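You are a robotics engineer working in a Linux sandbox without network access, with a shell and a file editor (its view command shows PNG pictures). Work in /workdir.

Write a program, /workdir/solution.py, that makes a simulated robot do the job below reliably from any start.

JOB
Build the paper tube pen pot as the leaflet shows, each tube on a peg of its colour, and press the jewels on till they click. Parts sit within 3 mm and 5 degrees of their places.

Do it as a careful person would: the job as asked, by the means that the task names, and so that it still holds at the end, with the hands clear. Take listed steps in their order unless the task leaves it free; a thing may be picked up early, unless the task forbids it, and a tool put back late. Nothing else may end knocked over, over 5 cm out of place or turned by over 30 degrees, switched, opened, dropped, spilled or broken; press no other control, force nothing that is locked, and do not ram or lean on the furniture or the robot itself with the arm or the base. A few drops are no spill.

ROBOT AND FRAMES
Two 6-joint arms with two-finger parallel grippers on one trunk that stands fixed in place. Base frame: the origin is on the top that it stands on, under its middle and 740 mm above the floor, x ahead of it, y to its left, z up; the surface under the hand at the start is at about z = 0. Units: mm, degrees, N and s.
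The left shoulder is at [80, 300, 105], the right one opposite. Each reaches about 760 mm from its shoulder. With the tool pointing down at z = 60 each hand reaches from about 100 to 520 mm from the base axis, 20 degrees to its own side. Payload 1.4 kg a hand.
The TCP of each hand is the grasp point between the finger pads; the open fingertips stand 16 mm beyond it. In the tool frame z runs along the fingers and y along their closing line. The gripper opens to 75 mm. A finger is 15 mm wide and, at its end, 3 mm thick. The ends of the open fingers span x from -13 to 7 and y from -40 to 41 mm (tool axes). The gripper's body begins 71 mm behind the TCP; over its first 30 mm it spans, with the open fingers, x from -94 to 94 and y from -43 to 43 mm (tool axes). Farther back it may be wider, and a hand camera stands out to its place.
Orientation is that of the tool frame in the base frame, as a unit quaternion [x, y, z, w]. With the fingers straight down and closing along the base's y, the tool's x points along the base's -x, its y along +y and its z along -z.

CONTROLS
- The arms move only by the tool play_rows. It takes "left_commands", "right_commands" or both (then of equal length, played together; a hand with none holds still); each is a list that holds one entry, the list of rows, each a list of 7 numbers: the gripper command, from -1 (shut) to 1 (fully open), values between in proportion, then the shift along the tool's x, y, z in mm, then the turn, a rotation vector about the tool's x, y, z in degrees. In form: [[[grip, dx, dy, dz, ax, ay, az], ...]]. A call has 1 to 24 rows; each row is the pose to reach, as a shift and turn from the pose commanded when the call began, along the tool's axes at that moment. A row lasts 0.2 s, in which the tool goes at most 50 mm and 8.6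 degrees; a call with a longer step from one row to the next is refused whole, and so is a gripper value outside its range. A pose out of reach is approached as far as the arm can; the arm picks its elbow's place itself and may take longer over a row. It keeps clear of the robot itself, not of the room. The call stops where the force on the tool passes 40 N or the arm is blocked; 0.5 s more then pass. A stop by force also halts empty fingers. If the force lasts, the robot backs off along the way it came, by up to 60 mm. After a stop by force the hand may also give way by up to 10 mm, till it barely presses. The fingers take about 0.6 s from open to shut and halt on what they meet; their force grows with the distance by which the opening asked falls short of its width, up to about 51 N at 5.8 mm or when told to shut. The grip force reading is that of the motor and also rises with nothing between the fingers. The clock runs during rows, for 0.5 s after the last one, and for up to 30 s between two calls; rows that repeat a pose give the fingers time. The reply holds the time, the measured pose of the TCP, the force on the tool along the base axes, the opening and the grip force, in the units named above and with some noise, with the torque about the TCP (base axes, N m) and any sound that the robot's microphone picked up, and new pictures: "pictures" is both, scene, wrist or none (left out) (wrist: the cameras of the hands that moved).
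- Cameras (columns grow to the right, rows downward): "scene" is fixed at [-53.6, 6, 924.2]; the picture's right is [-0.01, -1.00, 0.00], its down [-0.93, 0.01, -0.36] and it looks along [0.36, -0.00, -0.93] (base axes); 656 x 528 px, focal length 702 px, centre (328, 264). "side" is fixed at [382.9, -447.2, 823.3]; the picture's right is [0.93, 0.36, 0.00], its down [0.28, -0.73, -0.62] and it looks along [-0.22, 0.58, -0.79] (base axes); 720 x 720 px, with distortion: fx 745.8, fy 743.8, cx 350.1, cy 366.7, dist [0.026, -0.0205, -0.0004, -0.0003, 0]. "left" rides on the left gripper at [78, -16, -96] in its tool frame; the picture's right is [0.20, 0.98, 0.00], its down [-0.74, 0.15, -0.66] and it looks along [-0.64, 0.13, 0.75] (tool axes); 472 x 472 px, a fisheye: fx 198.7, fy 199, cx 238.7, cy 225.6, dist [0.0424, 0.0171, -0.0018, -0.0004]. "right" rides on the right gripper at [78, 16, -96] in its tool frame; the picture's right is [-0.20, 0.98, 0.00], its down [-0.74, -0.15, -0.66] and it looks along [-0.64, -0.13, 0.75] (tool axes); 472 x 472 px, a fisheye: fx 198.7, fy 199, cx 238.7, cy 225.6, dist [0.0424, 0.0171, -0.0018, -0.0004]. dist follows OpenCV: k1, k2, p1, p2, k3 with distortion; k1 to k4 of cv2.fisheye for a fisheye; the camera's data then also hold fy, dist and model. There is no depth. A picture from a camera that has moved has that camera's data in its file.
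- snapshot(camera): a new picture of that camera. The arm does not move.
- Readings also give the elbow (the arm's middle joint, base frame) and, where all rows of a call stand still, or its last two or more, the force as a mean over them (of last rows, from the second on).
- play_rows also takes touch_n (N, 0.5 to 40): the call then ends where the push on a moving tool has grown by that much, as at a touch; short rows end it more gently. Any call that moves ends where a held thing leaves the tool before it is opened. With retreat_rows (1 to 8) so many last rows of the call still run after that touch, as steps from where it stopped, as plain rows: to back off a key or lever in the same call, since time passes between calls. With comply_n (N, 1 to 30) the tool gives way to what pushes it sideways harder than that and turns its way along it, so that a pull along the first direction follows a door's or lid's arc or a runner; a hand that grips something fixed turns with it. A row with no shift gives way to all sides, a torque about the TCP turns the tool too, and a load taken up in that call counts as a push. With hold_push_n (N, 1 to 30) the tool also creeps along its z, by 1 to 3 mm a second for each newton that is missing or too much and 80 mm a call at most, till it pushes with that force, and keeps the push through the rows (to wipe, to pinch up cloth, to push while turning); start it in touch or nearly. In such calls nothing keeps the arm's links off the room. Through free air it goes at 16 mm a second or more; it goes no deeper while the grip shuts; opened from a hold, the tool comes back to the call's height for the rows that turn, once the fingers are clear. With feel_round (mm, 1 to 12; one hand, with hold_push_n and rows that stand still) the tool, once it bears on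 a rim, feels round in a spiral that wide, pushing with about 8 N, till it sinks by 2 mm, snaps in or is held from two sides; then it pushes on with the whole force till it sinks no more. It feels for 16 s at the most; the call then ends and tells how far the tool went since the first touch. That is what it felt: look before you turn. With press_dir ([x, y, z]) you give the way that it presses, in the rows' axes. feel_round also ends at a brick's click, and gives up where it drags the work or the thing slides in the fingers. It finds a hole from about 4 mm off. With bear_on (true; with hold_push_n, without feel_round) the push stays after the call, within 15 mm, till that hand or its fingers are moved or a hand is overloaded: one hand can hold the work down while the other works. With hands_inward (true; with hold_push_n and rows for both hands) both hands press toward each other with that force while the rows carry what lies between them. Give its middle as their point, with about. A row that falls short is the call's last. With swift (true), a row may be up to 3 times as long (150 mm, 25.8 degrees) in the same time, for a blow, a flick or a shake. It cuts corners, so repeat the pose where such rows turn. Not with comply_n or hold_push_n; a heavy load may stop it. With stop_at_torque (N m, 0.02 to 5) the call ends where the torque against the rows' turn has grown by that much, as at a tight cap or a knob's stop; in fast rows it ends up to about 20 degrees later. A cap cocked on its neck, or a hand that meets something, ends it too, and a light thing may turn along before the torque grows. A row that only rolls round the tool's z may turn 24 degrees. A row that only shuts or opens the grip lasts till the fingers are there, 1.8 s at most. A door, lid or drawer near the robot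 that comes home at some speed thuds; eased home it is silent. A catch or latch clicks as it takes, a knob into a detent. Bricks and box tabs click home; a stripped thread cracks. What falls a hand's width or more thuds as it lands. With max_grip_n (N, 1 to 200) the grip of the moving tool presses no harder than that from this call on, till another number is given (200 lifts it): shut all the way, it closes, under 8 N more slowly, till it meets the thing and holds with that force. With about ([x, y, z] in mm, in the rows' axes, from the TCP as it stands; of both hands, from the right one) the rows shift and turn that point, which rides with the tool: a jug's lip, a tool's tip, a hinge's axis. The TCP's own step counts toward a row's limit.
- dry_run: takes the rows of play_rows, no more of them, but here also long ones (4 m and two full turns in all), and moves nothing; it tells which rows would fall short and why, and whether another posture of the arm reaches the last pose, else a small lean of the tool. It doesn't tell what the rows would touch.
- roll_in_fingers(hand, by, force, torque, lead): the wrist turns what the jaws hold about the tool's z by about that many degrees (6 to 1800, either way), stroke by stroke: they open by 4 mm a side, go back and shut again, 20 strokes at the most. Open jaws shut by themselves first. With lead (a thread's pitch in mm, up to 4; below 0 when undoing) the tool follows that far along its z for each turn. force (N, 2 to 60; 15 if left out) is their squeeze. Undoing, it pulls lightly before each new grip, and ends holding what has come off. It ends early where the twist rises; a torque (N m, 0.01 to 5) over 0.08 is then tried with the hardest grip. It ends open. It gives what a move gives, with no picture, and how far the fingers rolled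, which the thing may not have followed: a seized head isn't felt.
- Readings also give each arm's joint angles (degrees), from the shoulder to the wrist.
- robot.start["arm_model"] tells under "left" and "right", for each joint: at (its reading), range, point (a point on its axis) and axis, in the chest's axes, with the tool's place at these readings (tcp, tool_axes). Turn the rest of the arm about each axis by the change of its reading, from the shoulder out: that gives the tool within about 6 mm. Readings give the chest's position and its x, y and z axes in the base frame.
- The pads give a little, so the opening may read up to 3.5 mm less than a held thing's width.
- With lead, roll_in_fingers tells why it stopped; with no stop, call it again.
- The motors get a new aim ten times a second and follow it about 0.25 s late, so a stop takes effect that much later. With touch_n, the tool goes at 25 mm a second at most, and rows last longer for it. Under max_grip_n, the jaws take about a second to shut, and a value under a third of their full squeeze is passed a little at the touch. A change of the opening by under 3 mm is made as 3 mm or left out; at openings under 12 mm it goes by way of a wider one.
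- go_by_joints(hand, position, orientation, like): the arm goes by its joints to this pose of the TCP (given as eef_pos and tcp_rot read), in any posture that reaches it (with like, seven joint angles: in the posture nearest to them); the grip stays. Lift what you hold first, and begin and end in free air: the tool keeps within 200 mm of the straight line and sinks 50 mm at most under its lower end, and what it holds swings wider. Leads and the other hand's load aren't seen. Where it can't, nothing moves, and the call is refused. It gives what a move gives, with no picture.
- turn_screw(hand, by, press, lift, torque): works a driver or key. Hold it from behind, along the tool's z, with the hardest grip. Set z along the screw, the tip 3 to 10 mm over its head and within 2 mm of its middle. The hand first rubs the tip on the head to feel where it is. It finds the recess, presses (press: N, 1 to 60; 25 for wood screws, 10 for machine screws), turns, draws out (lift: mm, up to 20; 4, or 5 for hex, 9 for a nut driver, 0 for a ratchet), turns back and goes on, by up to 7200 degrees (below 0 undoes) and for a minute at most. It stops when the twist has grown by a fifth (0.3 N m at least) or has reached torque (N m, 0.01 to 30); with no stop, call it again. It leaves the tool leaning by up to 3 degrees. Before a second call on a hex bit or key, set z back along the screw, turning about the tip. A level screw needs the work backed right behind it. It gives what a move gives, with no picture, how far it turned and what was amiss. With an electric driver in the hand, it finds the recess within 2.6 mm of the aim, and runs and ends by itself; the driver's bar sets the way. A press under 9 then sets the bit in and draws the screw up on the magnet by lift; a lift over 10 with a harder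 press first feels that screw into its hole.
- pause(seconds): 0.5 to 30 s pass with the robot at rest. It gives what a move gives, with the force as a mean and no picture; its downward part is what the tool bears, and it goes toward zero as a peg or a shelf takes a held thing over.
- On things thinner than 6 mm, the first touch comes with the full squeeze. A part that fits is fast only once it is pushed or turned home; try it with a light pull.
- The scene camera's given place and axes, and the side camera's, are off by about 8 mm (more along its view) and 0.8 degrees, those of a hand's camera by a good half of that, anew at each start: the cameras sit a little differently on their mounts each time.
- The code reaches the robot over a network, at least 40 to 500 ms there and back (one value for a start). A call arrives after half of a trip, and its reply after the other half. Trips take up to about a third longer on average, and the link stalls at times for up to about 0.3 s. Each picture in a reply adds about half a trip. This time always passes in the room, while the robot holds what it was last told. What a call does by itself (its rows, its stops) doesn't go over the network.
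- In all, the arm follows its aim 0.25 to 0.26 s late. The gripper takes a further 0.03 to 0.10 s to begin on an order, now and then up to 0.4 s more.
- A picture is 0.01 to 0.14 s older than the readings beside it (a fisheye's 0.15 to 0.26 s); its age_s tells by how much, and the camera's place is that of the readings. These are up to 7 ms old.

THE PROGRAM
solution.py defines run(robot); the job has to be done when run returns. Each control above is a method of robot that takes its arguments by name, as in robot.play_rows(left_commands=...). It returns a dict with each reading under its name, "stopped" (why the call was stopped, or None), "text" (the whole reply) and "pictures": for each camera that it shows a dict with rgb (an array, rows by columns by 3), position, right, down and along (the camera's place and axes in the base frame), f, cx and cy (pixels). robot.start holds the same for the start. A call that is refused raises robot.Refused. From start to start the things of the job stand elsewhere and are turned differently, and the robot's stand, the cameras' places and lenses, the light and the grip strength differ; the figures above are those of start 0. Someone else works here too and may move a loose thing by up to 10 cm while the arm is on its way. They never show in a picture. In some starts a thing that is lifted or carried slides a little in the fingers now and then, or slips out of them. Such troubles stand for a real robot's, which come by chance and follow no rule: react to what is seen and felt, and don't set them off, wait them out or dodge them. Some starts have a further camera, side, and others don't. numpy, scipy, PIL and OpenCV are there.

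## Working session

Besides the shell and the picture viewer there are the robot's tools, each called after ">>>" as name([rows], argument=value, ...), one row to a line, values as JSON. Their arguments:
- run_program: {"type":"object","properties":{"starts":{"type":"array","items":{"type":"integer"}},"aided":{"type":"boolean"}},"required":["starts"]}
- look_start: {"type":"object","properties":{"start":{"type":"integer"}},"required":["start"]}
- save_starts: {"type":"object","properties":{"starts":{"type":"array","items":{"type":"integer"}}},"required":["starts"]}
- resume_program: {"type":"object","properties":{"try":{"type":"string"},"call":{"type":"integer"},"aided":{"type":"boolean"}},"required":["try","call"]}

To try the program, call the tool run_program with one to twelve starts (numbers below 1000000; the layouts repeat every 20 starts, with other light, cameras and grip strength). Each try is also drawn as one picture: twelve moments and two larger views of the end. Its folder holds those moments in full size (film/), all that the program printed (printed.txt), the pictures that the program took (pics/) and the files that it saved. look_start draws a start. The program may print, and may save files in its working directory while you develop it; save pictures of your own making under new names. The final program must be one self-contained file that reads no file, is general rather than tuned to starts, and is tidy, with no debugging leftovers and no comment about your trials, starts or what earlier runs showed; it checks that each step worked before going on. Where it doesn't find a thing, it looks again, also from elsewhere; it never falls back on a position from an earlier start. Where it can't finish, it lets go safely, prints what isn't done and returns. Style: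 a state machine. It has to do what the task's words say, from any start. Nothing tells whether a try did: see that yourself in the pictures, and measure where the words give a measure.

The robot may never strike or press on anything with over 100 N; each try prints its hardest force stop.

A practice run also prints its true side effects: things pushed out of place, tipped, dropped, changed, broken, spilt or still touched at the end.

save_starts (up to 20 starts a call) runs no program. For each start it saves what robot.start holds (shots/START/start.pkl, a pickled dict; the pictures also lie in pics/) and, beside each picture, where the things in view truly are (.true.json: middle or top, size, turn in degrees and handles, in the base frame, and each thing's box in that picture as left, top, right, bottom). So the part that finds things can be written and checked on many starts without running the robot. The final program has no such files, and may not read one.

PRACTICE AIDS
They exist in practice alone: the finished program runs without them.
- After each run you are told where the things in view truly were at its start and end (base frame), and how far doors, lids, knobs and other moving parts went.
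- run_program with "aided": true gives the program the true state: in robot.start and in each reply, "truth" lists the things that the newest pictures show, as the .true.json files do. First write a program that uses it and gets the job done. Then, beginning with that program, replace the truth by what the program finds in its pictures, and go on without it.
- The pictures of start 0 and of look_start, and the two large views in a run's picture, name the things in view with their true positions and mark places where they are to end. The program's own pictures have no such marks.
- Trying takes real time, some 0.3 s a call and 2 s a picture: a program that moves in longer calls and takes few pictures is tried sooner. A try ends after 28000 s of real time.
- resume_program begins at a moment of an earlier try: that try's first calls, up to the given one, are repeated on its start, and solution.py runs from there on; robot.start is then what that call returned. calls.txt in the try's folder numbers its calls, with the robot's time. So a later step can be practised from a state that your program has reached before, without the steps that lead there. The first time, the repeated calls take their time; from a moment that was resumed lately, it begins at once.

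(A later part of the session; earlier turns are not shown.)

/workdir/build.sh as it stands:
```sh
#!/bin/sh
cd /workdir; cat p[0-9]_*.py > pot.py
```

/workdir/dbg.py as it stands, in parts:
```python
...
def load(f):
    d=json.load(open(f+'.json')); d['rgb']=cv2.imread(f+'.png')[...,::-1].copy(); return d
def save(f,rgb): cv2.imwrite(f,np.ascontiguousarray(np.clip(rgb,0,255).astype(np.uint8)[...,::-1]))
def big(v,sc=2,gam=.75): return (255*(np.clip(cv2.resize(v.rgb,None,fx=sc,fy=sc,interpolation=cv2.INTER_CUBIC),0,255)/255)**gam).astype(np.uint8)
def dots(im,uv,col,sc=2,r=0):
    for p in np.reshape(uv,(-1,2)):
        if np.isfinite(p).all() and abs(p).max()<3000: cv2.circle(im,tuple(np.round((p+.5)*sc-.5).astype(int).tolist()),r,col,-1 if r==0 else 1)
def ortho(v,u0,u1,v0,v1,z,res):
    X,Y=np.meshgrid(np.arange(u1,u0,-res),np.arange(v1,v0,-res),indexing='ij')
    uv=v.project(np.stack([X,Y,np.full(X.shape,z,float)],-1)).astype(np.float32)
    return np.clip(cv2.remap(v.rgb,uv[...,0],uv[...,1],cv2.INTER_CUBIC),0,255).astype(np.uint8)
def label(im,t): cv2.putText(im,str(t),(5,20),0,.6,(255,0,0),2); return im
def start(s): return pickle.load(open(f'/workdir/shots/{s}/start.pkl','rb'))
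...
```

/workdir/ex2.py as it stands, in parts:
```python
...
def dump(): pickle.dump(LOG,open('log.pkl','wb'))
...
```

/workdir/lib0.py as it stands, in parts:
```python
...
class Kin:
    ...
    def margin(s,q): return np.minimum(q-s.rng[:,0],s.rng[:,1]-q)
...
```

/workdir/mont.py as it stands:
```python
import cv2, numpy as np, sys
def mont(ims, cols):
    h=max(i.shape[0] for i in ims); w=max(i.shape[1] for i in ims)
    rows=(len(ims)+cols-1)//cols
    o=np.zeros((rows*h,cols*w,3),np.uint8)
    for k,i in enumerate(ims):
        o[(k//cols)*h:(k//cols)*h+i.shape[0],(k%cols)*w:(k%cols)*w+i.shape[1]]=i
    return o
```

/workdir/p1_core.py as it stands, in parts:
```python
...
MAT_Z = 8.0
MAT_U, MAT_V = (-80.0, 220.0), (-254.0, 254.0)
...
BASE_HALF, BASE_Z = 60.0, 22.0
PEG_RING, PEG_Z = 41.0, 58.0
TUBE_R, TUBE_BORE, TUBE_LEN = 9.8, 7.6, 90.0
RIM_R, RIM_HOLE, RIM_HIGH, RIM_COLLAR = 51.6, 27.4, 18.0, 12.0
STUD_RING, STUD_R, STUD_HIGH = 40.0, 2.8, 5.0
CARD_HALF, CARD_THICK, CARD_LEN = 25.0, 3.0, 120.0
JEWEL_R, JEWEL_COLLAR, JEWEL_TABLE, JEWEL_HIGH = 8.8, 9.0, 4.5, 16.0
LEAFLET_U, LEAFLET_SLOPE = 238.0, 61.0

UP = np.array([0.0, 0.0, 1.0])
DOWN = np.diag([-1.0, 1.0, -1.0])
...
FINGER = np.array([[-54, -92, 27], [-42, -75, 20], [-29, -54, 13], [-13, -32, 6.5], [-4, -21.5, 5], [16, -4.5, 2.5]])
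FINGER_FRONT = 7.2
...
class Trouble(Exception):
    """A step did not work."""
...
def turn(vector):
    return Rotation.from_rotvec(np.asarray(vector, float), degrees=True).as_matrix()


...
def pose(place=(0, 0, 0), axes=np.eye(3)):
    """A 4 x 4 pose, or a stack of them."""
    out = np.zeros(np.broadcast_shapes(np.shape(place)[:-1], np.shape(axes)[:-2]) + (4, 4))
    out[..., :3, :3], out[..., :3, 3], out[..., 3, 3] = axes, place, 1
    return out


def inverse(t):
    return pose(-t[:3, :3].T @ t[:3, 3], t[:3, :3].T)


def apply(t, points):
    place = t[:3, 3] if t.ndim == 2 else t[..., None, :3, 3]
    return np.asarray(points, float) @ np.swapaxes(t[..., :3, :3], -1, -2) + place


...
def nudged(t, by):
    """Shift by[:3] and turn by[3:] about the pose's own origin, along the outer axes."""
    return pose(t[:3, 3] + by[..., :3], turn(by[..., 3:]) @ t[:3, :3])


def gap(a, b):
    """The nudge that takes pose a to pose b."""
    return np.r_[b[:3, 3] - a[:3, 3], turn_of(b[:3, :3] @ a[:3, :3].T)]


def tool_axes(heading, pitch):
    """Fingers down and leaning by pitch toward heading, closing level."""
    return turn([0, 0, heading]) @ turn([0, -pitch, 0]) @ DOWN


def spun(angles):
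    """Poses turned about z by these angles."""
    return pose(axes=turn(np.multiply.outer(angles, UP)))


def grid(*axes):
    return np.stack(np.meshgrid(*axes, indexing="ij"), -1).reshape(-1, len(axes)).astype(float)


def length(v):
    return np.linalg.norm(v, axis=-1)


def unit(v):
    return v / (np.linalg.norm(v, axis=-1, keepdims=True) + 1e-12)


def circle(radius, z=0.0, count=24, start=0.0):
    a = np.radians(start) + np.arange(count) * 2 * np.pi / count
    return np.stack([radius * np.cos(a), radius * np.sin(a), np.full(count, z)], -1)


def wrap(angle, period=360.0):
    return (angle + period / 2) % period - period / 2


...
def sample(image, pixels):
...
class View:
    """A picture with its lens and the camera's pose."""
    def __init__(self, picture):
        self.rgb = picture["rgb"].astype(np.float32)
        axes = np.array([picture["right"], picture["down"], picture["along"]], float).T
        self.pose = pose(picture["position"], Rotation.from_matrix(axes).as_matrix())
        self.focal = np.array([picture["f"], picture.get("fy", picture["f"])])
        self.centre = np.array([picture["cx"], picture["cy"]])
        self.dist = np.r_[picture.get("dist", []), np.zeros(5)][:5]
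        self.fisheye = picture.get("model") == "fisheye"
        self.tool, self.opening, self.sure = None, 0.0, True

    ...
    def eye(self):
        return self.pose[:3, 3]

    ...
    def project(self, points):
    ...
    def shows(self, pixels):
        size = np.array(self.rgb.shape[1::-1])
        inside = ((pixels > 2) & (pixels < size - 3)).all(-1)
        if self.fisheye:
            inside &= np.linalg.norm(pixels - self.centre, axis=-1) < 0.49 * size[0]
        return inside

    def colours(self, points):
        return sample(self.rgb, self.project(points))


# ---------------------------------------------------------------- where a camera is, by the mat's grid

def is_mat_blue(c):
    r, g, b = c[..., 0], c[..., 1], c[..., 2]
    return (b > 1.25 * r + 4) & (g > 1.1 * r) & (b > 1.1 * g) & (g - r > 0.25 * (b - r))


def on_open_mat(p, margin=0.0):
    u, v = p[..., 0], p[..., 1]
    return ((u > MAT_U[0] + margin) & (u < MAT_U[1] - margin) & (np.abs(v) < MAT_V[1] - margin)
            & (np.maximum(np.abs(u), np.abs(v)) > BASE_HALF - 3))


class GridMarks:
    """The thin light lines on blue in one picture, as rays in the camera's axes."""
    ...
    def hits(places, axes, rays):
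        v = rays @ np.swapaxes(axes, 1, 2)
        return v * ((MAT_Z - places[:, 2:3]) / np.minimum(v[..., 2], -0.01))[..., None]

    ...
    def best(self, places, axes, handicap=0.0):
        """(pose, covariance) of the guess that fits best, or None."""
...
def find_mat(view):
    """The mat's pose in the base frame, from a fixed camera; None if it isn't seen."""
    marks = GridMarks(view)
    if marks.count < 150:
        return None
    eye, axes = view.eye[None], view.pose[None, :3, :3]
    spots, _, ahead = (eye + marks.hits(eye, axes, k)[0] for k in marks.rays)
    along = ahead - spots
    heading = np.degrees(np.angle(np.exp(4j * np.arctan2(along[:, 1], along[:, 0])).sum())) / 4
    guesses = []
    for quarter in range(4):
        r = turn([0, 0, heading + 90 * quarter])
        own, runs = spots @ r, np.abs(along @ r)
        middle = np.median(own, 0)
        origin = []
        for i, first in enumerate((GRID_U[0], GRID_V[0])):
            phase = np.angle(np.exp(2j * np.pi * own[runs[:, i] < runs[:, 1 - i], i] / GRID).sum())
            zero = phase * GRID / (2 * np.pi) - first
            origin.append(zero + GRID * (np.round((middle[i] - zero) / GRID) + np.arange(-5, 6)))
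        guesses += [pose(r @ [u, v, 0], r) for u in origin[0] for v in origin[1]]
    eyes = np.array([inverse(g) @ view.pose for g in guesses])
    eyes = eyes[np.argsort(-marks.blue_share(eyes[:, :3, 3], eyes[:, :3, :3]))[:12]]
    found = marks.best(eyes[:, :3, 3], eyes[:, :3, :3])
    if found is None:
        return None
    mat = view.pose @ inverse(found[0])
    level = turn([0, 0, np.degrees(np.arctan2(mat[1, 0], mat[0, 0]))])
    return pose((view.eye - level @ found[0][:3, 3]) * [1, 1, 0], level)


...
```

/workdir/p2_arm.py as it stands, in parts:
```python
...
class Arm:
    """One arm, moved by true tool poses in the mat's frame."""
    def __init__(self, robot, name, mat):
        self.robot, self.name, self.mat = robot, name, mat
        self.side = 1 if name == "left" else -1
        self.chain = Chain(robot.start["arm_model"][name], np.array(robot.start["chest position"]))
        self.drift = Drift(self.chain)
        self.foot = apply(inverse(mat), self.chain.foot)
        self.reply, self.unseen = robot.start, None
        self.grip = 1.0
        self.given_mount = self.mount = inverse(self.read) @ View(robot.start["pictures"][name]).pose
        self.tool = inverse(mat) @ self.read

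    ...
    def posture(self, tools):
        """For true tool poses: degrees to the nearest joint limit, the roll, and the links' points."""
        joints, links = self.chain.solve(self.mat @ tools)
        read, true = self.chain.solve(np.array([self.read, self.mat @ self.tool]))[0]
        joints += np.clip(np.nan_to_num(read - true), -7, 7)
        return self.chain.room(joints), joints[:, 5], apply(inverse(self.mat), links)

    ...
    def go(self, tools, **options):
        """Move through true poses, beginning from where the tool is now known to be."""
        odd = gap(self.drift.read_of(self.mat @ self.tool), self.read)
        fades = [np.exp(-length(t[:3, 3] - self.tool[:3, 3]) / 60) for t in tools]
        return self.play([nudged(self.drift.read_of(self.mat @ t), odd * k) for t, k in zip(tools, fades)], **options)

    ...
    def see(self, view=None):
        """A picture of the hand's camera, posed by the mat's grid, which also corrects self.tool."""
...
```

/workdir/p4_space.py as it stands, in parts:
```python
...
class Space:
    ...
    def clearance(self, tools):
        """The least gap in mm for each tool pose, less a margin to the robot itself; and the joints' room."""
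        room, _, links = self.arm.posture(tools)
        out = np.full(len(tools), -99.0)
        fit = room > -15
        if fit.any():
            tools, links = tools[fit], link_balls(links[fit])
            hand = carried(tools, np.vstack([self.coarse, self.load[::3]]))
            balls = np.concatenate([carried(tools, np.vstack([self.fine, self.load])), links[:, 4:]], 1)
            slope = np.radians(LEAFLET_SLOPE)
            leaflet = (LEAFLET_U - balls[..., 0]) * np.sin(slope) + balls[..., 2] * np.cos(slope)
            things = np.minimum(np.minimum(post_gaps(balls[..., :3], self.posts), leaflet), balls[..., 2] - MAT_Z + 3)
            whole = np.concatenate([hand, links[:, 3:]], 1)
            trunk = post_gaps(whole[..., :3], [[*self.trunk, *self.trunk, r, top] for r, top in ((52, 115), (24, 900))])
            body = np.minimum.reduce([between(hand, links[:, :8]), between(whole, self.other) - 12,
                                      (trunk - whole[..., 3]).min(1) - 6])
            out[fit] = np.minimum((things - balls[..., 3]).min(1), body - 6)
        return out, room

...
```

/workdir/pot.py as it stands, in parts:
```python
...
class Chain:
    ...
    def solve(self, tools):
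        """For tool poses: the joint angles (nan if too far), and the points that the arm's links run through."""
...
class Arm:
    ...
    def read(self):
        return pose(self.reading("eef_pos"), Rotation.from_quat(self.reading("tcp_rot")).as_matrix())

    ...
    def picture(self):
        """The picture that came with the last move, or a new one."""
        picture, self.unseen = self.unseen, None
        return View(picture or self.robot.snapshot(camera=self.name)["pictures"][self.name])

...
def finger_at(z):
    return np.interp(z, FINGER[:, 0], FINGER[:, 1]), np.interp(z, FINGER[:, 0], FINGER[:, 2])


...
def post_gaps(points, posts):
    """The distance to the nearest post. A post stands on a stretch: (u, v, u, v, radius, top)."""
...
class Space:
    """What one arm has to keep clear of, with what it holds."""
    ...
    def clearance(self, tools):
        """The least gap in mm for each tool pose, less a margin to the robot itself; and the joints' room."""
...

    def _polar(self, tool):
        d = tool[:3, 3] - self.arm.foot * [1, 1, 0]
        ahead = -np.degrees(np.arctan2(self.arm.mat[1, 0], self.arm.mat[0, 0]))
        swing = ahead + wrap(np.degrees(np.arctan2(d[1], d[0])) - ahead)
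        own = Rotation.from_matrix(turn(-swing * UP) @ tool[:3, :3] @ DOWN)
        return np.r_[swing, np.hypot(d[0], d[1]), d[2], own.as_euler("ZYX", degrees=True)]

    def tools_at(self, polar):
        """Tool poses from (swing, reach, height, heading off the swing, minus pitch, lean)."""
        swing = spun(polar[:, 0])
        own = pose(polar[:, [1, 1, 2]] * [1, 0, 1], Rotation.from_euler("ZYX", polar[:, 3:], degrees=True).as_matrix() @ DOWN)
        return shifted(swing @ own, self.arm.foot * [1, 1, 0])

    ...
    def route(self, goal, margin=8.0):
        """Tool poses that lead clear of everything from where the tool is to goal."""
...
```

```bash
cd /workdir && cat > p3_parts.py <<'E'


# ---------------------------------------------------------------- parts (own frame: origin under the middle, z up)

def hoop(radius, z, count, facing=None, eye=None):
    """Points and directions along a level circle; facing +1 or -1 keeps the half toward or away from the eye."""
    points = circle(radius, z, count)
    both = np.stack([points, np.cross(UP, points) / radius], 1)
    return both if facing is None else both[facing * points[:, :2] @ unit(eye[:2]) > 0.15 * radius]


def stretch(a, b, count):
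    a, b = np.asarray(a, float), np.asarray(b, float)
    return np.stack([a + (np.arange(count)[:, None] + 0.5) / count * (b - a), np.tile(unit(b - a), (count, 1))], 1)


def flanks(radius, low, high, count, eye):
    """The two sides of an upright cylinder's outline."""
    far = length(eye[:2])
    if far < 1.3 * radius:
        return np.zeros((0, 2, 3))
    angles = np.arctan2(eye[1], eye[0]) + np.array([1, -1]) * np.arccos(radius / far)
    feet = radius * np.stack([np.cos(angles), np.sin(angles), 0 * angles], -1)
    return np.vstack([stretch(p + low * UP, p + high * UP, count) for p in feet])


def with_radius(points, radius):
    return np.c_[points, np.full(len(points), radius)]


def post(a, b, radius, top):
    return [*a[:2], *b[:2], radius, top]


class Part:
    ridge = False

    def __init__(self, place, colour=None):
        self.pose, self.colour, self.placed = place, colour, False

    @property
    def spot(self):
        return self.pose[:3, 3]

    @property
    def tilt(self):
        return np.degrees(np.arccos(np.clip(self.pose[2, 2], -1, 1)))

    def posts(self):
        return [post(p, p, r, p[2] + r) for p, r in zip(apply(self.pose, self.balls[:, :3]), self.balls[:, 3])]


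class Base(Part):
    name, ridge = "base", True

    def outline(self, eye):
        corners = circle(PEARLS * 2 ** 0.5, PEARL_Z - MAT_Z, 4, 45)
        return np.vstack([stretch(a, b, 47) for a, b in zip(corners, np.roll(corners, 1, 0))])

    def pegs(self):
        return apply(self.pose, circle(PEG_RING, BASE_Z - MAT_Z, 12, 15))

    def posts(self):
        corners = apply(self.pose, circle(30 * 2 ** 0.5, 0, 4, 45))
        return ([post(a, b, 31, BASE_Z) for a, b in zip(corners, np.roll(corners, 1, 0))]
                + [post(p, p, 7, PEG_Z) for p in self.pegs()]
                + [post(*apply(self.pose, [[0, -20, 0], [0, 20, 0]]), 7, SLOT_Z)])


class Tube(Part):
    name, width = "tube", 2 * TUBE_R
    balls = np.vstack([with_radius(grid([0], [0], np.linspace(TUBE_R, TUBE_LEN - TUBE_R, 9)), TUBE_R),
                       with_radius(circle(TUBE_R - 2, 2, 8), 2)])

    def outline(self, eye):
        top = [hoop(TUBE_R, TUBE_LEN, 24), hoop(TUBE_BORE, TUBE_LEN, 20)] if eye[2] > TUBE_LEN else [
            hoop(TUBE_R, TUBE_LEN, 40, 1, eye)]
        foot = [hoop(TUBE_R, 0, 40, 1, eye)] if eye[2] > 0 else [hoop(TUBE_R, 0, 24), hoop(TUBE_BORE, 0, 20)]
        return np.vstack(top + foot + [flanks(TUBE_R, 2, TUBE_LEN - 2, 24, eye)])

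    def posts(self):
        a, b = apply(self.pose, [[0, 0, 0], [0, 0, TUBE_LEN]])
        return [post(a, b, TUBE_R, max(a[2], b[2]) + TUBE_R * np.sin(np.radians(self.tilt)))]


class Rim(Part):
    name, width = "rim", RIM_R + 1.5 - RIM_HOLE
    balls = np.vstack([with_radius(circle(RIM_R - 4, RIM_HIGH - 1, 36), 6), with_radius(circle(29, 3, 24), 3)])

    def outline(self, eye):
        return np.vstack([hoop(RIM_R, RIM_HIGH, 72), hoop(RIM_HOLE, RIM_HIGH, 60)])

    def studs(self):
        return apply(self.pose, circle(STUD_RING, RIM_HIGH, 4, 45))

    def posts(self):
        ring = apply(self.pose, circle(40, RIM_HIGH, 16))
        return [post(a, b, 12.5, max(a[2], b[2])) for a, b in zip(ring, np.roll(ring, 1, 0))]


class Divider(Part):
    name, width = "divider", CARD_THICK
    balls = with_radius(grid([0], np.linspace(-22, 22, 6), np.linspace(3, CARD_LEN - 3, 12)), 3)

    def outline(self, eye):
        front, y, top = np.sign(eye[0]) * CARD_THICK / 2, CARD_HALF, CARD_LEN
        sides = [stretch([x, s * y, 4], [x, s * y, top - 4], 30)
                 for s in (1, -1) for x in [-front if s * eye[1] > y else front]]
        return np.vstack(sides + [stretch([x, 4 - y, z], [x, y - 4, z], 16) for x, z in ((-front, top), (front, 0))])

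    def posts(self):
        if self.tilt > 20:
            return super().posts()
        ends = apply(self.pose, grid([0], [-CARD_HALF + 1, CARD_HALF - 1], [CARD_LEN]))
        return [post(*ends, 2, ends[:, 2].max())]


class Jewel(Part):
    name, width = "jewel", 2 * JEWEL_R
    balls = np.vstack([[0, 0, 8, 8.5], with_radius(circle(JEWEL_R - 3, 3, 8), 3)])

    def outline(self, eye):
        return np.vstack([hoop(JEWEL_R, 0, 36, 1, eye), flanks(JEWEL_R, 0, JEWEL_COLLAR, 4, eye),
                          hoop(JEWEL_R - 0.7, JEWEL_COLLAR, 30, 1, eye), hoop(JEWEL_TABLE, JEWEL_HIGH, 20, -1, eye)])

    def posts(self):
        middle = apply(self.pose, [0, 0, 8])
        return [post(middle, middle, JEWEL_R + 0.5, middle[2] + 8)]
E
cat > p5_see.py <<'E'


# ---------------------------------------------------------------- finding the parts

def redness(c):
    return np.clip((c[..., 0] - np.maximum(c[..., 1], 0.85 * c[..., 2]) * 1.45) / (0.25 * c[..., 0] + 8), 0, 1) * np.clip(
        (c[..., 2] + 4) / (c[..., 1] + 4) * 4 - 2.4, 0, 1)


def goldness(c):
    return np.clip((np.minimum(c[..., 0] * 1.2, c[..., 1]) - c[..., 2] * 1.55) / (0.2 * c[..., 1] + 6), 0, 1)


def purpleness(c):
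    return np.clip((np.minimum(c[..., 0], c[..., 2] / 1.25) - c[..., 1] * 1.02) / (0.1 * c[..., 1] + 6), 0, 1)


def colour_name(samples):
    gold, purple = goldness(samples).mean(), purpleness(samples).mean()
    return "black" if max(gold, purple) < 0.25 else "gold" if gold > purple else "purple"


def hidden(view, points, posts=()):
    """Which points lie out of the picture, behind the camera's own hand or behind a post."""
    out = ~view.shows(view.project(points))
    way = points - view.eye
    far = length(way)[:, None]
    if view.tool is not None:
        reach = np.minimum(np.arange(70.0, 175.0, 2.5), far - 1.5)
        x, y, z = np.moveaxis(apply(inverse(view.tool), view.eye + reach[..., None] * (way / far)[:, None]), -1, 0)
        back, thick = finger_at(z)
        across = np.abs(y) - view.opening / 2
        out |= ((z < 17) & (x > back - 1) & (x < FINGER_FRONT + 1)
                & (((across > 0) & (across < thick + 1.5)) | ((z < -52) & (np.abs(y) < 70)))).any(1)
    if len(posts):
        reach = np.minimum(np.arange(3.0, 200.0, 2.5), far)
        out |= (post_gaps(points[:, None] - reach[..., None] * (way / far)[:, None], posts) < 0.4).any(1)
    return out


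def contour(part, place, view, posts):
    """The part's outline that the view shows: own points, and their normals in the picture."""
    lines = part.outline(apply(inverse(place), view.eye))
    lines = lines[~hidden(view, apply(place, lines[:, 0]), posts)]
    here, on = (view.project(apply(place, lines[:, 0] + k * lines[:, 1])) for k in (0, 0.1))
    return lines[:, 0], unit(on - here)[:, ::-1] * [1, -1]


def crispness(part, view, pixels, normals, wide=1.0):
    """How clearly the picture shows an edge (or a light ridge) across these pixels, from 0 to 1."""
    if part.ridge:
        a, b, mid = (sample(view.logs, pixels + s * normals).mean(-1) for s in (2.5, -2.5, 0))
        return np.clip((mid - np.maximum(a, b)) / 0.6, 0, 1)
    a, b, c, d = (sample(view.logs, pixels + s * wide * n) for n in (normals, normals[:, ::-1] * [1, -1]) for s in (1, -1))
    return np.clip((length(a - b) - 0.7 * length(c - d)) / 0.3, 0, 1)


def fit(part, views, spread, pivot=None, search=None, posts=()):
    """Lay the part's outline on the pictures; returns its pose and how well it lies, from 0 to 1.

    It may shift and turn by about spread (mm, degrees) along the axes of pivot; search lists such nudges to begin from.
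    """
    pivot = part.pose if pivot is None else pivot
    own = inverse(pivot) @ part.pose

    def placed(x):
        return pivot @ nudged(np.eye(4), x) @ own

    x = np.zeros(6)
    if search is not None:
        rating, count = 0.0, 0
        for view in views:
            points, normals = contour(part, part.pose, view, posts)
            if len(points):
                rating += crispness(part, view, view.project(apply(placed(search), points)), normals, 1.3).sum(1)
                count += len(points)
        x = search[np.argmax(rating / max(count, 1) - 0.03 * length(search / (np.abs(search).max(0) + 1e-6)))]
    first, spread = x, np.maximum(spread, 1e-3)
    steps = np.arange(-4, 4.1, 0.5)
    for width in (2.0, 1.5, 1.0, 0.8, 0.8):
        info, pull, shown = np.diag(spread ** -2.0), (first - x) / spread ** 2, []
        tries = placed(x + np.vstack([np.zeros(6), np.eye(6) * 0.01]))
        for view in views:
            points, normals = contour(part, tries[0], view, posts)
            if not len(points):
                continue
            pixels = view.project(apply(tries, points))
            slopes = ((pixels[1:] - pixels[0]) * normals).sum(-1).T / 0.01
            profile = sample(view.smooth, pixels[0][:, None] + steps[:, None] * normals[:, None])
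            if part.ridge:
                signal = np.maximum(profile.mean(-1) - np.median(profile.mean(-1), 1)[:, None], 0)[:, 1:-1]
            else:
                signal = length(profile[:, 2:] - profile[:, :-2])
            peaks = (signal[:, 1:-1] >= signal[:, 2:]) & (signal[:, 1:-1] > signal[:, :-2])
            merit = peaks * np.sqrt(signal[:, 1:-1]) * np.exp(-(steps[2:-2] / width) ** 2 / 4)
            k, rows = merit.argmax(1) + 1, np.arange(len(points))
            before, peak, after = (signal[rows, k + i] for i in (-1, 0, 1))
            miss = steps[k + 1] + 0.25 * (after - before) / np.maximum(2 * peak - before - after, 1e-3)
            strength = np.clip(peak / (0.15 * profile.mean((1, 2)) + 6) - 0.25, 0, 1) * (merit.max(1) > 0)
            weight = strength / (1 + (miss / (0.7 * width)) ** 2) ** 2 * (1.0 if view.sure else 0.1)
            info, pull = info + slopes.T * weight @ slopes, pull + slopes.T @ (weight * miss)
            shown.append(crispness(part, view, pixels[0], normals))
        if not shown:
            return part.pose, 0.0
        x = x + np.linalg.solve(info, pull)
    shown = np.concatenate(shown)
    return placed(x), shown.sum() / max(len(shown), 20)


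class Level:
    """Pictures laid on a level plane over the mat, a mm to the pixel."""

    CORNER = np.array([MAT_U[0] - 20, MAT_V[0] - 20])
    SIZE = (int(LEAFLET_U - CORNER[0]), int(-2 * CORNER[1]))

    def __init__(self, views, z):
        self.z = z
        points = grid(*(c + np.arange(0, n + 3, 4) for c, n in zip(self.CORNER, self.SIZE)), [z])
        shape = (len(np.arange(0, self.SIZE[0] + 3, 4)), -1)
        fine = np.stack(np.meshgrid(*(np.arange(n) / 4 for n in self.SIZE), indexing="ij")[::-1], -1)
        self.images, self.weights = [], []
        for view in views:
            pixels = sample(np.float32(view.project(points).reshape(*shape, 2)), fine)
            steep = (view.eye[2] - z) / length(points - view.eye)
            sharp = np.clip(view.focal[0] * steep / length(points - view.eye) - 0.3, 0, 1)
            self.images.append(sample(view.smooth, pixels))
            self.weights.append(sample(np.float32(sharp.reshape(shape)), fine) * view.shows(pixels)
                                * (sample(view.hand_mask(), pixels) == 0))

    @staticmethod
    def round(image, radius, count):
        """The image shifted to each of count points on a circle."""
        return np.array([cv2.warpAffine(image, np.float32([[1, 0, -v], [0, 1, -u]]), image.shape[1::-1],
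                                        borderMode=cv2.BORDER_REPLICATE) for u, v, _ in circle(radius, 0, count)])

    def peaks(self, ratings, least, apart, weights=None):
        """The places where the pictures' mean rating peaks, the best first."""
        weights = np.array(self.weights if weights is None else weights)
        rating = np.float32((np.array(ratings) * weights).sum(0) / (weights.sum(0) + 0.1))
        found = []
        while rating.max() > least and len(found) < 30:
            at = np.unravel_index(rating.argmax(), rating.shape)
            found.append((np.r_[self.CORNER + at, self.z], rating.max()))
            cv2.circle(rating, (int(at[1]), int(at[0])), apart, 0, -1)
        return found


def spot_tubes(views, top=MAT_Z + TUBE_LEN):
    """Where upright tubes may be: light rings round dark bores."""
    level, ratings = Level(views, top), []
    for image in level.images:
        light = np.log(image.max(2) + 8)
        rise = level.round(light, (TUBE_R + TUBE_BORE) / 2, 16) - level.round(light, TUBE_BORE - 2.5, 16)
        ratings.append(np.sort(np.clip(rise / 0.4, -1, 1), 0)[1:10].mean(0))
    return level.peaks(ratings, 0.2, 16)


def spot_rims(views, top=MAT_Z + RIM_HIGH):
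    """Where the rim may be: an even ring that stands out from what lies in and round it."""
    level, ratings, weights = Level(views, top), [], []
    for image, weight in zip(level.images, level.weights):
        logs, seen = np.log(cv2.GaussianBlur(image, (0, 0), 1) + 12), level.round(weight, 40, 16)
        edges = [length(level.round(logs, r + 2, 16) - level.round(logs, r - 2, 16)) for r in (RIM_HOLE, RIM_R + 2)]
        plate = level.round(np.float32(~is_mat_blue(image)), 34, 16) * level.round(np.float32(~is_mat_blue(image)), 47, 16)
        ratings.append((np.clip(np.minimum(*edges) / 0.3, 0, 1) * plate * seen).sum(0) / (seen.sum(0) + 1e-3))
        weights.append(seen.mean(0) * ((seen > 0).mean(0) > 0.5))
    return level.peaks(ratings, 0.45, 40, weights)


def spot_jewels(views, foot=MAT_Z):
    """Where jewels may be: small red spots with no red round them."""
    level, ratings = Level(views, foot + 12), []
    for image in level.images:
        red = cv2.GaussianBlur(np.float32(redness(image)), (0, 0), 3)
        ratings.append(red - np.sort(level.round(red, 17, 12), 0)[-3])
    return level.peaks(ratings, 0.15, 15)


def spot_dividers(views):
    """Where the upright divider may be: gold at every height, also above the tubes."""
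    levels = [Level(views, MAT_Z + CARD_LEN - k) for k in (6, 20, 45, 70)]
    gold = np.array([[goldness(image) for image in level.images] for level in levels]).min(0)
    weights = np.array([level.weights for level in levels]).min(0) > 0
    return levels[0].peaks([cv2.GaussianBlur(np.float32(g), (0, 0), 2) for g in gold], 0.3, 30, weights)


def stud_turn(rim, views, free=(0, 1, 2, 3), span=45.0):
    """The rim's pose, turned about its axis so that its studs lie on those in the pictures; and how well."""
    angles = np.arange(-span, span, 0.25)
    studs = circle(STUD_RING, RIM_HIGH + 2, 4, 45)[list(free)]
    patch = np.vstack([[0, 0, 0], circle(1.2, 0, 6), circle(2.4, 0, 8)])
    rating, count = np.zeros(len(angles)), np.zeros(len(angles))
    for view in views:
        places = apply(rim.pose @ spun(angles), studs)
        seen = ~hidden(view, places.reshape(-1, 3)).reshape(places.shape[:2])
        on, by = (view.colours(places[:, :, None] + k @ rim.pose[:3, :3].T) for k in (patch, circle(7, -2, 8)))
        yellow = [np.log((c[..., 0] + c[..., 1] + 20) / (2 * c[..., 2] + 20)) for c in (on, by)]
        rating += (np.clip(yellow[0].mean(-1) - np.median(yellow[1], -1), -0.2, 1) * seen).sum(1)
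        count += seen.sum(1)
    rating /= np.maximum(count, 1) + 0.5
    near = np.abs(angles - angles[rating.argmax()]) < 6
    weight = np.maximum(rating - 0.5 * rating.max(), 0) * near + 1e-9
    return rim.pose @ spun(angles @ weight / weight.sum()), rating.max()
E
python3 - <<'E'
s=open('p1_core.py').read()
s=s.replace("PEG_RING, PEG_Z = 41.0, 58.0\n","PEARLS, PEARL_Z = 57.0, 22.0\nPEG_RING, PEG_Z, SLOT_Z = 41.0, 58.0, 52.0\n")
s=s.replace('''        self.rgb = picture["rgb"].astype(np.float32)
''','''        self.rgb = picture["rgb"].astype(np.float32)
        self.smooth = cv2.GaussianBlur(self.rgb, (0, 0), 0.6)
        self.logs = np.log(self.smooth + 12)
''')
s=s.replace('''        return sample(self.rgb, self.project(points))
''','''        return sample(self.rgb, self.project(points))

    def hand_mask(self):
        """The pixels that the camera's own hand covers."""
        mask = np.zeros(self.rgb.shape[:2], np.uint8)
        if self.tool is not None:
            half = self.opening / 2
            shapes = [[[x, s * (half + y), z] for z, back, thick in pair for x in (back, FINGER_FRONT) for y in (0, thick)]
                      for pair in zip(FINGER[:-1], FINGER[1:]) for s in (1, -1)]
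            for corners in shapes + [grid([-94, 8], np.linspace(-66, 66, 5), [-54, -75, -135])]:
                pixels = self.project(apply(self.tool, corners)).astype(np.int32)
                cv2.fillConvexPoly(mask, cv2.convexHull(pixels), 255)
        return cv2.dilate(mask, np.ones((5, 5), np.uint8))
''')
open('p1_core.py','w').write(s)
E
./build.sh; cat >> dbg.py <<'E'
def loadlog(f):
    import pot
    L=pickle.load(open(f,'rb')); out=[]
    for l in L:
        v=l[1]; v.rgb=v.rgb.astype(np.float32); v.smooth=cv2.GaussianBlur(v.rgb,(0,0),.6); v.logs=np.log(v.smooth+12)
        if not hasattr(v,'tool'): v.tool,v.opening,v.sure=l[2],l[3],True
        v.tag=l[0]; v.extra=l[4:] ; out.append(v)
    return out
def scene(s):
    import pot
    v=pot.View(start(s)['pictures']['scene']); m=pot.find_mat(v); mk=pot.GridMarks(v); t=pot.inverse(m)@v.pose
    f=mk.best(t[None,:3,3],t[None,:3,:3]); return v.at(f[0]),m
def show(v,parts,c=None,sc=4,w=500,posts=(),gam=.7):
    import pot
    im=big(v,sc,gam)
    for p in parts:
        pts,_=pot.contour(p,p.pose,v,posts); dots(im,v.project(pot.apply(p.pose,pts)),(0,255,0),sc,1)
        if p.name=='rim': dots(im,v.project(p.studs()+[0,0,2]),(255,0,0),sc,2)
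    if c is None: c=pot.apply(parts[0].pose,parts[0].balls[:,:3]).mean(0) if hasattr(parts[0],'balls') else parts[0].spot
    p=(v.project(c)*sc).astype(int); x0=np.clip(p[0]-w//2,0,max(0,im.shape[1]-w)); y0=np.clip(p[1]-w//2,0,max(0,im.shape[0]-w))
    return label(im[y0:y0+w,x0:x0+w].copy(),getattr(v,'tag',''))
E
cat > t7.py <<'E'
from pot import *; from dbg import *
import time,pot
A=loadlog('runs/007_start0/log.pkl'); B=loadlog('runs/009_start0/log.pkl'); D={}
for v in B: D.setdefault(v.tag,v)
V=[A[0],A[6],A[7],D['B0'],D['B2'],D['R0'],D['R3'],D['L0']]
for half in (56,56.5,57,57.5):
  for z in (20,21,22,23):
    pot.PEARLS,pot.PEARL_Z=half,z
    b=Base(pose([0,0,MAT_Z])); r=np.array([np.r_[gap(b.pose,(f:=fit(b,[v],np.array([3,3,0,0,0,3.])))[0])[[0,1,5]],f[1]] for v in V])
    print(half,z,r.mean(0),r.std(0))
V=[D[k] for k in ('L0','R0','R3','L2','B0')]
for f in (spot_tubes,spot_rims,spot_jewels,spot_dividers):
    t=time.time(); r=f(V); print(f.__name__,round(time.time()-t,2),[(int(p[0]),int(p[1]),round(float(q),2)) for p,q in r])
E
python3 t7.py
```

```text
56 20 [-0.5   0.77  0.02  0.21] [1.44 0.82 0.15 0.09]
56 21 [-0.86  0.68  0.05  0.21] [1.29 0.66 0.15 0.08]
56 22 [-1.29  0.6   0.05  0.21] [1.16 0.81 0.13 0.08]
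56 23 [-1.69  0.52  0.05  0.22] [1.08 1.14 0.11 0.08]
56.5 20 [-0.89  0.5   0.04  0.22] [1.08 0.92 0.13 0.08]
56.5 21 [-1.2   0.42  0.06  0.22] [0.92 0.54 0.09 0.08]
56.5 22 [-1.5   0.33  0.11  0.22] [0.74 0.43 0.07 0.08]
56.5 23 [-1.92  0.27  0.19  0.23] [0.48 0.7  0.19 0.08]
57 20 [-1.    0.23  0.14  0.22] [0.59 1.19 0.12 0.08]
57 21 [-1.38  0.17  0.18  0.23] [0.44 0.74 0.2  0.08]
57 22 [-1.69  0.08  0.17  0.25] [0.28 0.31 0.14 0.07]
57 23 [-1.83 -0.    0.14  0.27] [0.16 0.25 0.12 0.06]
57.5 20 [-1.17 -0.02  0.19  0.25] [0.39 1.53 0.21 0.07]
57.5 21 [-1.33 -0.11  0.15  0.27] [0.31 1.1  0.13 0.06]
57.5 22 [-1.46 -0.14  0.12  0.28] [0.24 0.62 0.07 0.06]
57.5 23 [-1.58 -0.18  0.13  0.27] [0.23 0.15 0.06 0.06]
spot_tubes 0.59 [(-39, -168, 0.95), (15, 114, 0.95), (14, -169, 0.95), (-41, -116, 0.94), (15, 167, 0.94), (14, -115, 0.93), (14, -221, 0.91), (-39, 114, 0.9), (-40, 167, 0.84), (14, 221, 0.71), (-38, 90, 0.6), (118, 150, 0.57), (-47, 7, 0.49), (-37, 184, 0.47), (-2, -114, 0.39), (155, -196, 0.39), (-14, 27, 0.38), (11, -7, 0.37), (-3, -51, 0.34), (177, -174, 0.31), (-7, 78, 0.28), (-41, -186, 0.28), (-39, -53, 0.28), (14, 132, 0.27), (177, 53, 0.26), (202, -167, 0.26), (-29, 41, 0.26), (154, -63, 0.26), (6, 37, 0.26), (-35, 200, 0.26)]
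spot_rims 2.05 [(153, 153, 0.82), (-18, -14, 0.66), (18, 6, 0.64)]
spot_jewels 0.32 [(111, -140, 0.83), (165, 60, 0.81), (211, -82, 0.57), (144, -31, 0.16)]
spot_dividers 0.43 [(119, -15, 0.97), (108, 20, 0.92), (15, 168, 0.4), (100, -39, 0.37)]
```

```bash
cd /workdir && sed -i 's/^PEARLS, PEARL_Z = 57.0, 22.0/PEARLS, PEARL_Z = 57.4, 23.0/' p1_core.py && python3 - <<'E'
s=open('p4_space.py').read()
s=s.replace('''    def _polar(self, tool):''','''    def cost(self, tools, margin):
        """How ill each pose suits the arm and its camera; infinite if it is out of reach or nearer than margin."""
        gaps, room = self.clearance(tools)
        roll = self.arm.posture(tools)[1]
        eyes = tools @ self.arm.mount
        rays = unit(grid(np.linspace(-1.2, 1.2, 7), [-1.6, -1.0, -0.6, -0.3], [1]))
        floor = eyes[:, None, :3, 3] + GridMarks.hits(eyes[:, :3, 3], eyes[:, :3, :3], rays)
        blind = np.maximum(0.4 - on_open_mat(floor, 10).mean(1), 0)
        cost = (np.clip(1 - (gaps - margin) / 10, 0, 1) ** 2 * 3 + np.clip(1 - room / 12, 0, 1) ** 2 * 3
                + (roll / 90) ** 2 + 8 * blind)
        return np.where((gaps >= margin) & (room > 2.5), cost, np.inf)

    def _polar(self, tool):''')
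s=s.replace('''        ahead = -np.degrees(np.arctan2(self.arm.mat[1, 0], self.arm.mat[0, 0]))
        swing = ahead + wrap(np.degrees(np.arctan2(d[1], d[0])) - ahead)
''','''        swing = self.arm.ahead + wrap(np.degrees(np.arctan2(d[1], d[0])) - self.arm.ahead)
''')
open('p4_space.py','w').write(s)
s=open('p2_arm.py').read()
s=s.replace('''        self.foot = apply(inverse(mat), self.chain.foot)
''','''        self.foot = apply(inverse(mat), self.chain.foot)
        self.ahead = -np.degrees(np.arctan2(mat[1, 0], mat[0, 0]))
''')
open('p2_arm.py','w').write(s)
s=open('p1_core.py').read()
s=s.replace('''    return turn([0, 0, heading]) @ turn([0, -pitch, 0]) @ DOWN
''','''    return turn(np.multiply.outer(heading, UP)) @ turn(np.multiply.outer(pitch, [0, -1, 0])) @ DOWN
''')
s=s.replace('''    """The mat's pose in the base frame, from a fixed camera; None if it isn't seen."""''','''    """The mat's pose in the base frame and the fixed camera's pose over the mat; None if it isn't seen."""''')
s=s.replace('''    return pose((view.eye - level @ found[0][:3, 3]) * [1, 1, 0], level)
''','''    return pose((view.eye - level @ found[0][:3, 3]) * [1, 1, 0], level), found[0]
''')
open('p1_core.py','w').write(s)
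s=open('dbg.py').read()
i=s.index('def scene(s):'); j=s.index('def show(')
s=s[:i]+'''def scene(s):
    import pot
    v=pot.View(start(s)['pictures']['scene']); m,e=pot.find_mat(v); return v.at(e),m
'''+s[j:]
open('dbg.py','w').write(s)
E
cat > p6_job.py <<'E'


# ---------------------------------------------------------------- the job

class Cell:
    """The two arms and what is known of the kit."""

    def __init__(self, robot, mat, scene_pose):
        self.robot, self.scene_pose = robot, scene_pose
        self.arms = [Arm(robot, name, mat) for name in ("left", "right")]
        self.base, self.parts, self.fixtures = None, [], []

    def other(self, arm):
        return self.arms[arm is self.arms[0]]

    def posts(self, skip=()):
        if self.base is None:
            return [post([u, -200], [u, 200], 60, MAT_Z + CARD_LEN) for u in (-10, 100)]
        return self.fixtures + [p for part in [self.base] + self.parts if part not in skip for p in part.posts()]

    def space(self, arm, opening=None, skip=(), load=None):
        return Space(arm, self.other(arm), self.posts(skip), arm.opening if opening is None else opening, load)

    def scene(self):
        return View(self.robot.snapshot(camera="scene")["pictures"]["scene"]).at(self.scene_pose)

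    def travel(self, arm, goal, space=None, margin=8.0, **options):
        why = arm.go((space or self.space(arm)).route(goal, margin), **options)
        if why:
            raise Trouble(f"the {arm.name} arm was stopped on its way: {why}")

    def vantage(self, arm, spot, height=200.0, margin=12.0, shun=()):
        """A free pose from which the hand's camera looks down on spot, from another side than those in shun."""
        picks = grid([0, -40, 40], [0, -40, 40], np.arange(0, 360, 20), [12, 22, 34])
        tools = pose(np.c_[picks[:, :2] + spot[:2], np.full(len(picks), height)], tool_axes(picks[:, 2], picks[:, 3]))
        cost = self.space(arm).cost(tools, margin) + length(picks[:, :2]) / 40 + picks[:, 3] / 30
        for eye in shun:
            cost += 6 * np.exp(-(length((tools @ arm.mount)[:, :3, 3] - eye) / 90) ** 2)
        return tools[cost.argmin()] if np.isfinite(cost.min()) else None

    def park(self, arm):
        """Take the arm as far from the work as it can go."""
        space = self.space(arm)
        picks = grid(arm.ahead + arm.side * np.arange(-120, 46, 15), [210, 250, 290], [215, 260], [0], [-20, -32], [0])
        tools = space.tools_at(picks)
        cost = space.cost(tools, 15.0) / 10 - length(tools[:, :2, 3] - [30, 0]) / 50 + picks[:, 1] / 60
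        if np.isfinite(cost.min()) and length(tools[cost.argmin(), :3, 3] - arm.tool[:3, 3]) > 30:
            self.travel(arm, tools[cost.argmin()], space, 12.0, look=False)

    def calibrate(self, arm):
        """Look over the arm's half of the mat; returns the pictures."""
        views = []
        for u, v in ((140, 140), (0, 170), (20, 30), (150, 20)):
            goal = self.vantage(arm, np.array([u, arm.side * v]), margin=25.0)
            if goal is not None:
                self.travel(arm, goal, margin=20.0, opening=75)
                views.append(arm.picture())
        if not views or not arm.calibrate(views):
            raise Trouble(f"the {arm.name} camera doesn't see its fingers")
        for view in views:
            arm.see(view)
        return [arm.see(view) for view in views]
E
./build.sh; cat > fake.py <<'E'
# kinematic stand-in for planning tests
from pot import *; from dbg import *
class Fake:
    def __init__(s,k): s.start=start(k); s.state=dict(s.start); s.rows=0
    def play_rows(s,**k):
        for n in ('left','right'):
            if n+'_commands' in k:
                r=k[n+'_commands'][0][-1]; s.rows+=len(k[n+'_commands'][0])
                t=pose(s.state[n+'_eef_pos'],Rotation.from_quat(s.state[n+'_tcp_rot']).as_matrix())@pose(r[1:4],turn(r[4:]))
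                s.state[n+'_eef_pos']=t[:3,3]; s.state[n+'_tcp_rot']=Rotation.from_matrix(t[:3,:3]).as_quat(); s.state[n+'_opening']=(r[0]+1)*37.5
        return dict(s.state,pictures={},stopped=None)
import os
def mats():
    if not os.path.exists('/workdir/mats.pkl'): pickle.dump([find_mat(View(start(s)['pictures']['scene'])) for s in range(20)],open('/workdir/mats.pkl','wb'))
    return pickle.load(open('/workdir/mats.pkl','rb'))
E
cat > t8.py <<'E'
from fake import *
import time
np.set_printoptions(precision=0)
for s,(m,e) in enumerate(mats()):
    R=Fake(s); c=Cell(R,m,e); t=time.time(); o=f'{s} '
    for a in c.arms:
        o+=f'| foot{a.foot[:2]} c0={c.space(a).clearance(a.tool[None])[0][0]:.0f} '
        try:
            for u,v in ((140,140),(0,170),(20,30),(150,20)):
                g=c.vantage(a,np.array([u,a.side*v]),margin=25.)
                if g is None: o+='none '; continue
                n=R.rows; c.travel(a,g,margin=20.); p=c.space(a)._polar(g); o+=f'{R.rows-n}:{p[3]:.0f},{-p[4]:.0f} '
            n=R.rows; c.park(a); o+=f'park {R.rows-n} {c.space(a)._polar(a.tool)[:3]}'
        except Trouble as x: o+=str(x)
    print(o,round(time.time()-t,1))
E
python3 t8.py
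```

```text
0 | foot[-184.  251.] c0=-12 17:-1,22 7:24,22 8:7,22 7:-5,22 park 22 [ 45. 210. 215.]| foot[-182. -349.] c0=35 17:7,22 8:-25,22 12:2,22 7:-5,34 park 28 [-45. 210. 215.] 0.4
1 | foot[-224.  248.] c0=-12 7:-3,22 7:19,22 8:2,22 7:-9,34 park 23 [ 45. 210. 215.]| foot[-225. -352.] c0=35 17:10,22 12:-39,22 14:7,22 7:-2,34 park 30 [-45. 210. 215.] 0.4
2 | foot[-169.  258.] c0=3 17:1,22 7:28,22 14:-10,22 7:-3,22 park 22 [ 45. 210. 215.]| foot[-174. -342.] c0=35 17:7,22 8:-5,22 8:2,22 7:-5,34 park 28 [-45. 210. 215.] 0.3
3 | foot[-224.  157.] c0=-10 8:3,22 7:-3,22 8:8,22 7:0,22 park 19 [ 45. 210. 215.]| foot[-227. -443.] c0=35 15:1,34 8:-10,22 7:1,34 6:-9,34 park 32 [-45. 210. 215.] 0.4
4 | foot[-127.  299.] c0=31 9:-9,22 8:5,22 8:1,22 7:5,22 park 24 [ 45. 210. 215.]| foot[-124. -301.] c0=26 9:9,22 8:-26,34 8:-2,22 7:-6,22 park 24 [-45. 210. 215.] 0.4
5 | foot[-176.  254.] c0=-3 17:-0,22 7:25,22 8:9,22 7:-4,22 park 22 [ 45. 210. 215.]| foot[-178. -346.] c0=35 17:7,22 8:-5,22 7:2,22 7:-5,34 park 28 [-45. 210. 215.] 0.5
6 | foot[-230.  301.] c0=-5 9:4,22 7:30,22 8:7,22 7:-3,34 park 26 [ 44. 210. 215.]| foot[-236. -298.] c0=-1 15:-3,22 7:-29,22 8:-6,22 7:4,34 park 27 [-46. 210. 215.] 0.4
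7 | foot[-305.  108.] c0=35 21:16,34 7:-11,22 7:-6,22 7:-9,34 park 31 [ 90. 210. 215.]| foot[ 121. -314.] c0=1 9:-4,22 14:30,34 20:-10,22 7:-4,22 park 21 [  0. 210. 260.] 0.4
8 | foot[-176.  148.] c0=-5 8:1,22 7:-7,22 8:-9,22 7:1,22 park 17 [ 45. 210. 215.]| foot[-181. -452.] c0=35 15:-4,34 8:-17,22 7:-5,34 6:7,34 park 32 [-45. 210. 215.] 0.3
9 | foot[-231.  302.] c0=-8 15:4,22 7:30,22 8:7,22 7:-4,34 park 26 [ 44. 210. 215.]| foot[-242. -298.] c0=2 16:-3,22 7:-28,22 8:-6,22 7:5,34 park 27 [-46. 210. 215.] 0.3
10 | foot[-232.  202.] c0=-12 6:9,22 7:8,22 8:-6,22 7:6,22 park 21 [ 46. 210. 215.]| foot[-225. -398.] c0=35 19:5,34 7:-25,22 12:4,34 7:-2,34 park 30 [-44. 210. 215.] 0.3
11 | foot[-226.  302.] c0=-1 15:4,22 7:30,22 8:8,22 7:-3,34 park 27 [ 45. 210. 215.]| foot[-227. -298.] c0=-5 15:-3,22 7:-29,22 8:-7,22 7:4,34 park 26 [-45. 210. 215.] 0.4
12 | foot[-234.  307.] c0=3 16:4,22 7:30,22 8:7,22 7:-3,34 park 27 [ 45. 210. 215.]| foot[-236. -293.] c0=-9 15:-2,22 7:-28,22 8:-6,22 7:5,34 park 26 [-45. 210. 215.] 0.3
13 | foot[-233.  143.] c0=-13 8:0,22 7:-7,22 8:4,22 7:-2,22 park 19 [ 45. 210. 215.]| foot[-231. -457.] c0=35 15:-1,34 8:-11,22 7:0,34 none park 34 [-45. 210. 215.] 0.3
14 | foot[-184.  254.] c0=-10 7:-1,22 7:25,22 8:8,22 7:-5,22 park 23 [ 45. 210. 215.]| foot[-179. -346.] c0=35 17:7,22 8:-24,22 12:2,22 7:-5,34 park 28 [-45. 210. 215.] 0.5
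15 | foot[-229.  150.] c0=-28 8:1,22 7:-5,22 8:6,22 7:-1,22 park 19 [ 45. 210. 215.]| foot[-224. -450.] c0=35 15:-0,34 8:-11,22 7:0,34 none park 33 [-45. 210. 215.] 0.4
16 | foot[-181.  203.] c0=-10 10:-9,22 7:10,22 8:1,22 7:9,22 park 20 [ 46. 210. 215.]| foot[-170. -397.] c0=35 12:0,22 8:-13,22 7:-3,22 7:-10,34 park 31 [-44. 210. 215.] 0.4
17 | foot[-179.  203.] c0=-8 16:-9,22 7:10,22 8:1,22 7:9,22 park 20 [ 44. 210. 215.]| foot[-185. -397.] c0=35 12:2,22 8:-11,22 7:-1,22 7:-8,34 park 32 [-46. 210. 215.] 0.4
18 | foot[-228.  145.] c0=-13 8:1,22 7:-6,22 8:5,22 7:-2,22 park 18 [ 45. 210. 215.]| foot[-226. -455.] c0=35 15:-1,34 8:-32,22 7:-20,34 none park 34 [-45. 210. 215.] 0.3
19 | foot[-234.  196.] c0=-10 6:9,22 7:6,22 8:-7,22 7:5,22 park 21 [ 45. 210. 215.]| foot[-233. -404.] c0=35 20:5,34 7:-25,22 7:-16,34 6:-5,34 park 29 [-45. 210. 215.] 0.3
```

```bash
cd /workdir && cat > t9.py <<'E'
from pot import *; from dbg import *
ims=[]
for s in (0,4,7,16):
    v,m=scene(s); im=ortho(v,-200,560,-620,620,0,2.6)
    for u in (300,400,500): cv2.putText(im,str(u),(0,int((560-u)/2.6)),0,.4,(255,0,0)); cv2.line(im,(0,int((560-u)/2.6)),(30,int((560-u)/2.6)),(255,0,0))
    ims.append(im)
save('v/a.png',mont(ims,2))
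E
python3 t9.py; cat > ex3.py <<'E'
from pot import *
import pickle,time
np.set_printoptions(suppress=True,linewidth=200,precision=1)
LOG=[]
def keep(tag,v,*extra):
    w=copy.copy(v); w.rgb=v.rgb.astype(np.uint8); w.smooth=w.logs=None; LOG.append((tag,w,None,None)+extra)
def dump(): pickle.dump(LOG,open('log.pkl','wb'))
def spy(robot):
    play=robot.play_rows
    def f(**k):
        r=play(**k); x=[l for l in r['text'].split('\n') if not l.startswith(('left_','right_','chest','time'))]
        if x: print('   TEXT',round(r['time_s']),x)
        return r
    robot.play_rows=f
E
cat > solution.py <<'E'
import sys,os
sys.path.insert(0,'/workdir')
from ex3 import *
def run(robot):
    spy(robot)
    c=Cell(robot,*find_mat(View(robot.start['pictures']['scene'])))
    for a in c.arms:
        vs=c.calibrate(a); c.park(a)
        for v in vs: keep(a.name,v)
        print(gap(a.given_mount,a.mount)[:3],[int(v.sure) for v in vs])
    keep('scene',c.scene()); dump()
E
```

```text
(no output)
```

View /workdir/v/a.png

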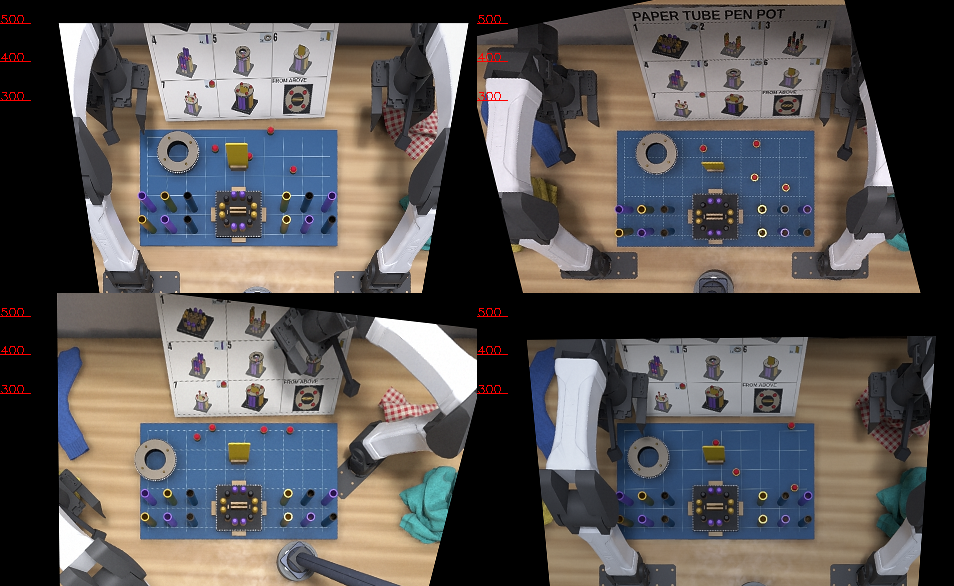

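```bash
cd /workdir && sed -i 's/^LEAFLET_U, LEAFLET_SLOPE = 238.0, 61.0/LEAFLET_U, LEAFLET_SLOPE, WALL_U = 238.0, 61.0, 420.0/' p1_core.py && python3 - <<'E'
s=open('p4_space.py').read()
s=s.replace('''            things = np.minimum(np.minimum(post_gaps(balls[..., :3], self.posts), leaflet), balls[..., 2] - MAT_Z + 3)
''','''            things = np.minimum.reduce([post_gaps(balls[..., :3], self.posts), leaflet, WALL_U - balls[..., 0],
                                        balls[..., 2] - MAT_Z + 3])
''')
open('p4_space.py','w').write(s)
E
./build.sh; python3 t8.py | cut -c1-220 | sed -n 8p
```

```text
7 | foot[-305.  108.] c0=35 21:16,34 7:-11,22 7:-6,22 7:-9,34 park 31 [ 90. 210. 215.]| foot[ 121. -314.] c0=1 9:-4,22 14:30,34 20:-10,22 7:-4,22 park 24 [  0. 210. 260.] 0.5
```

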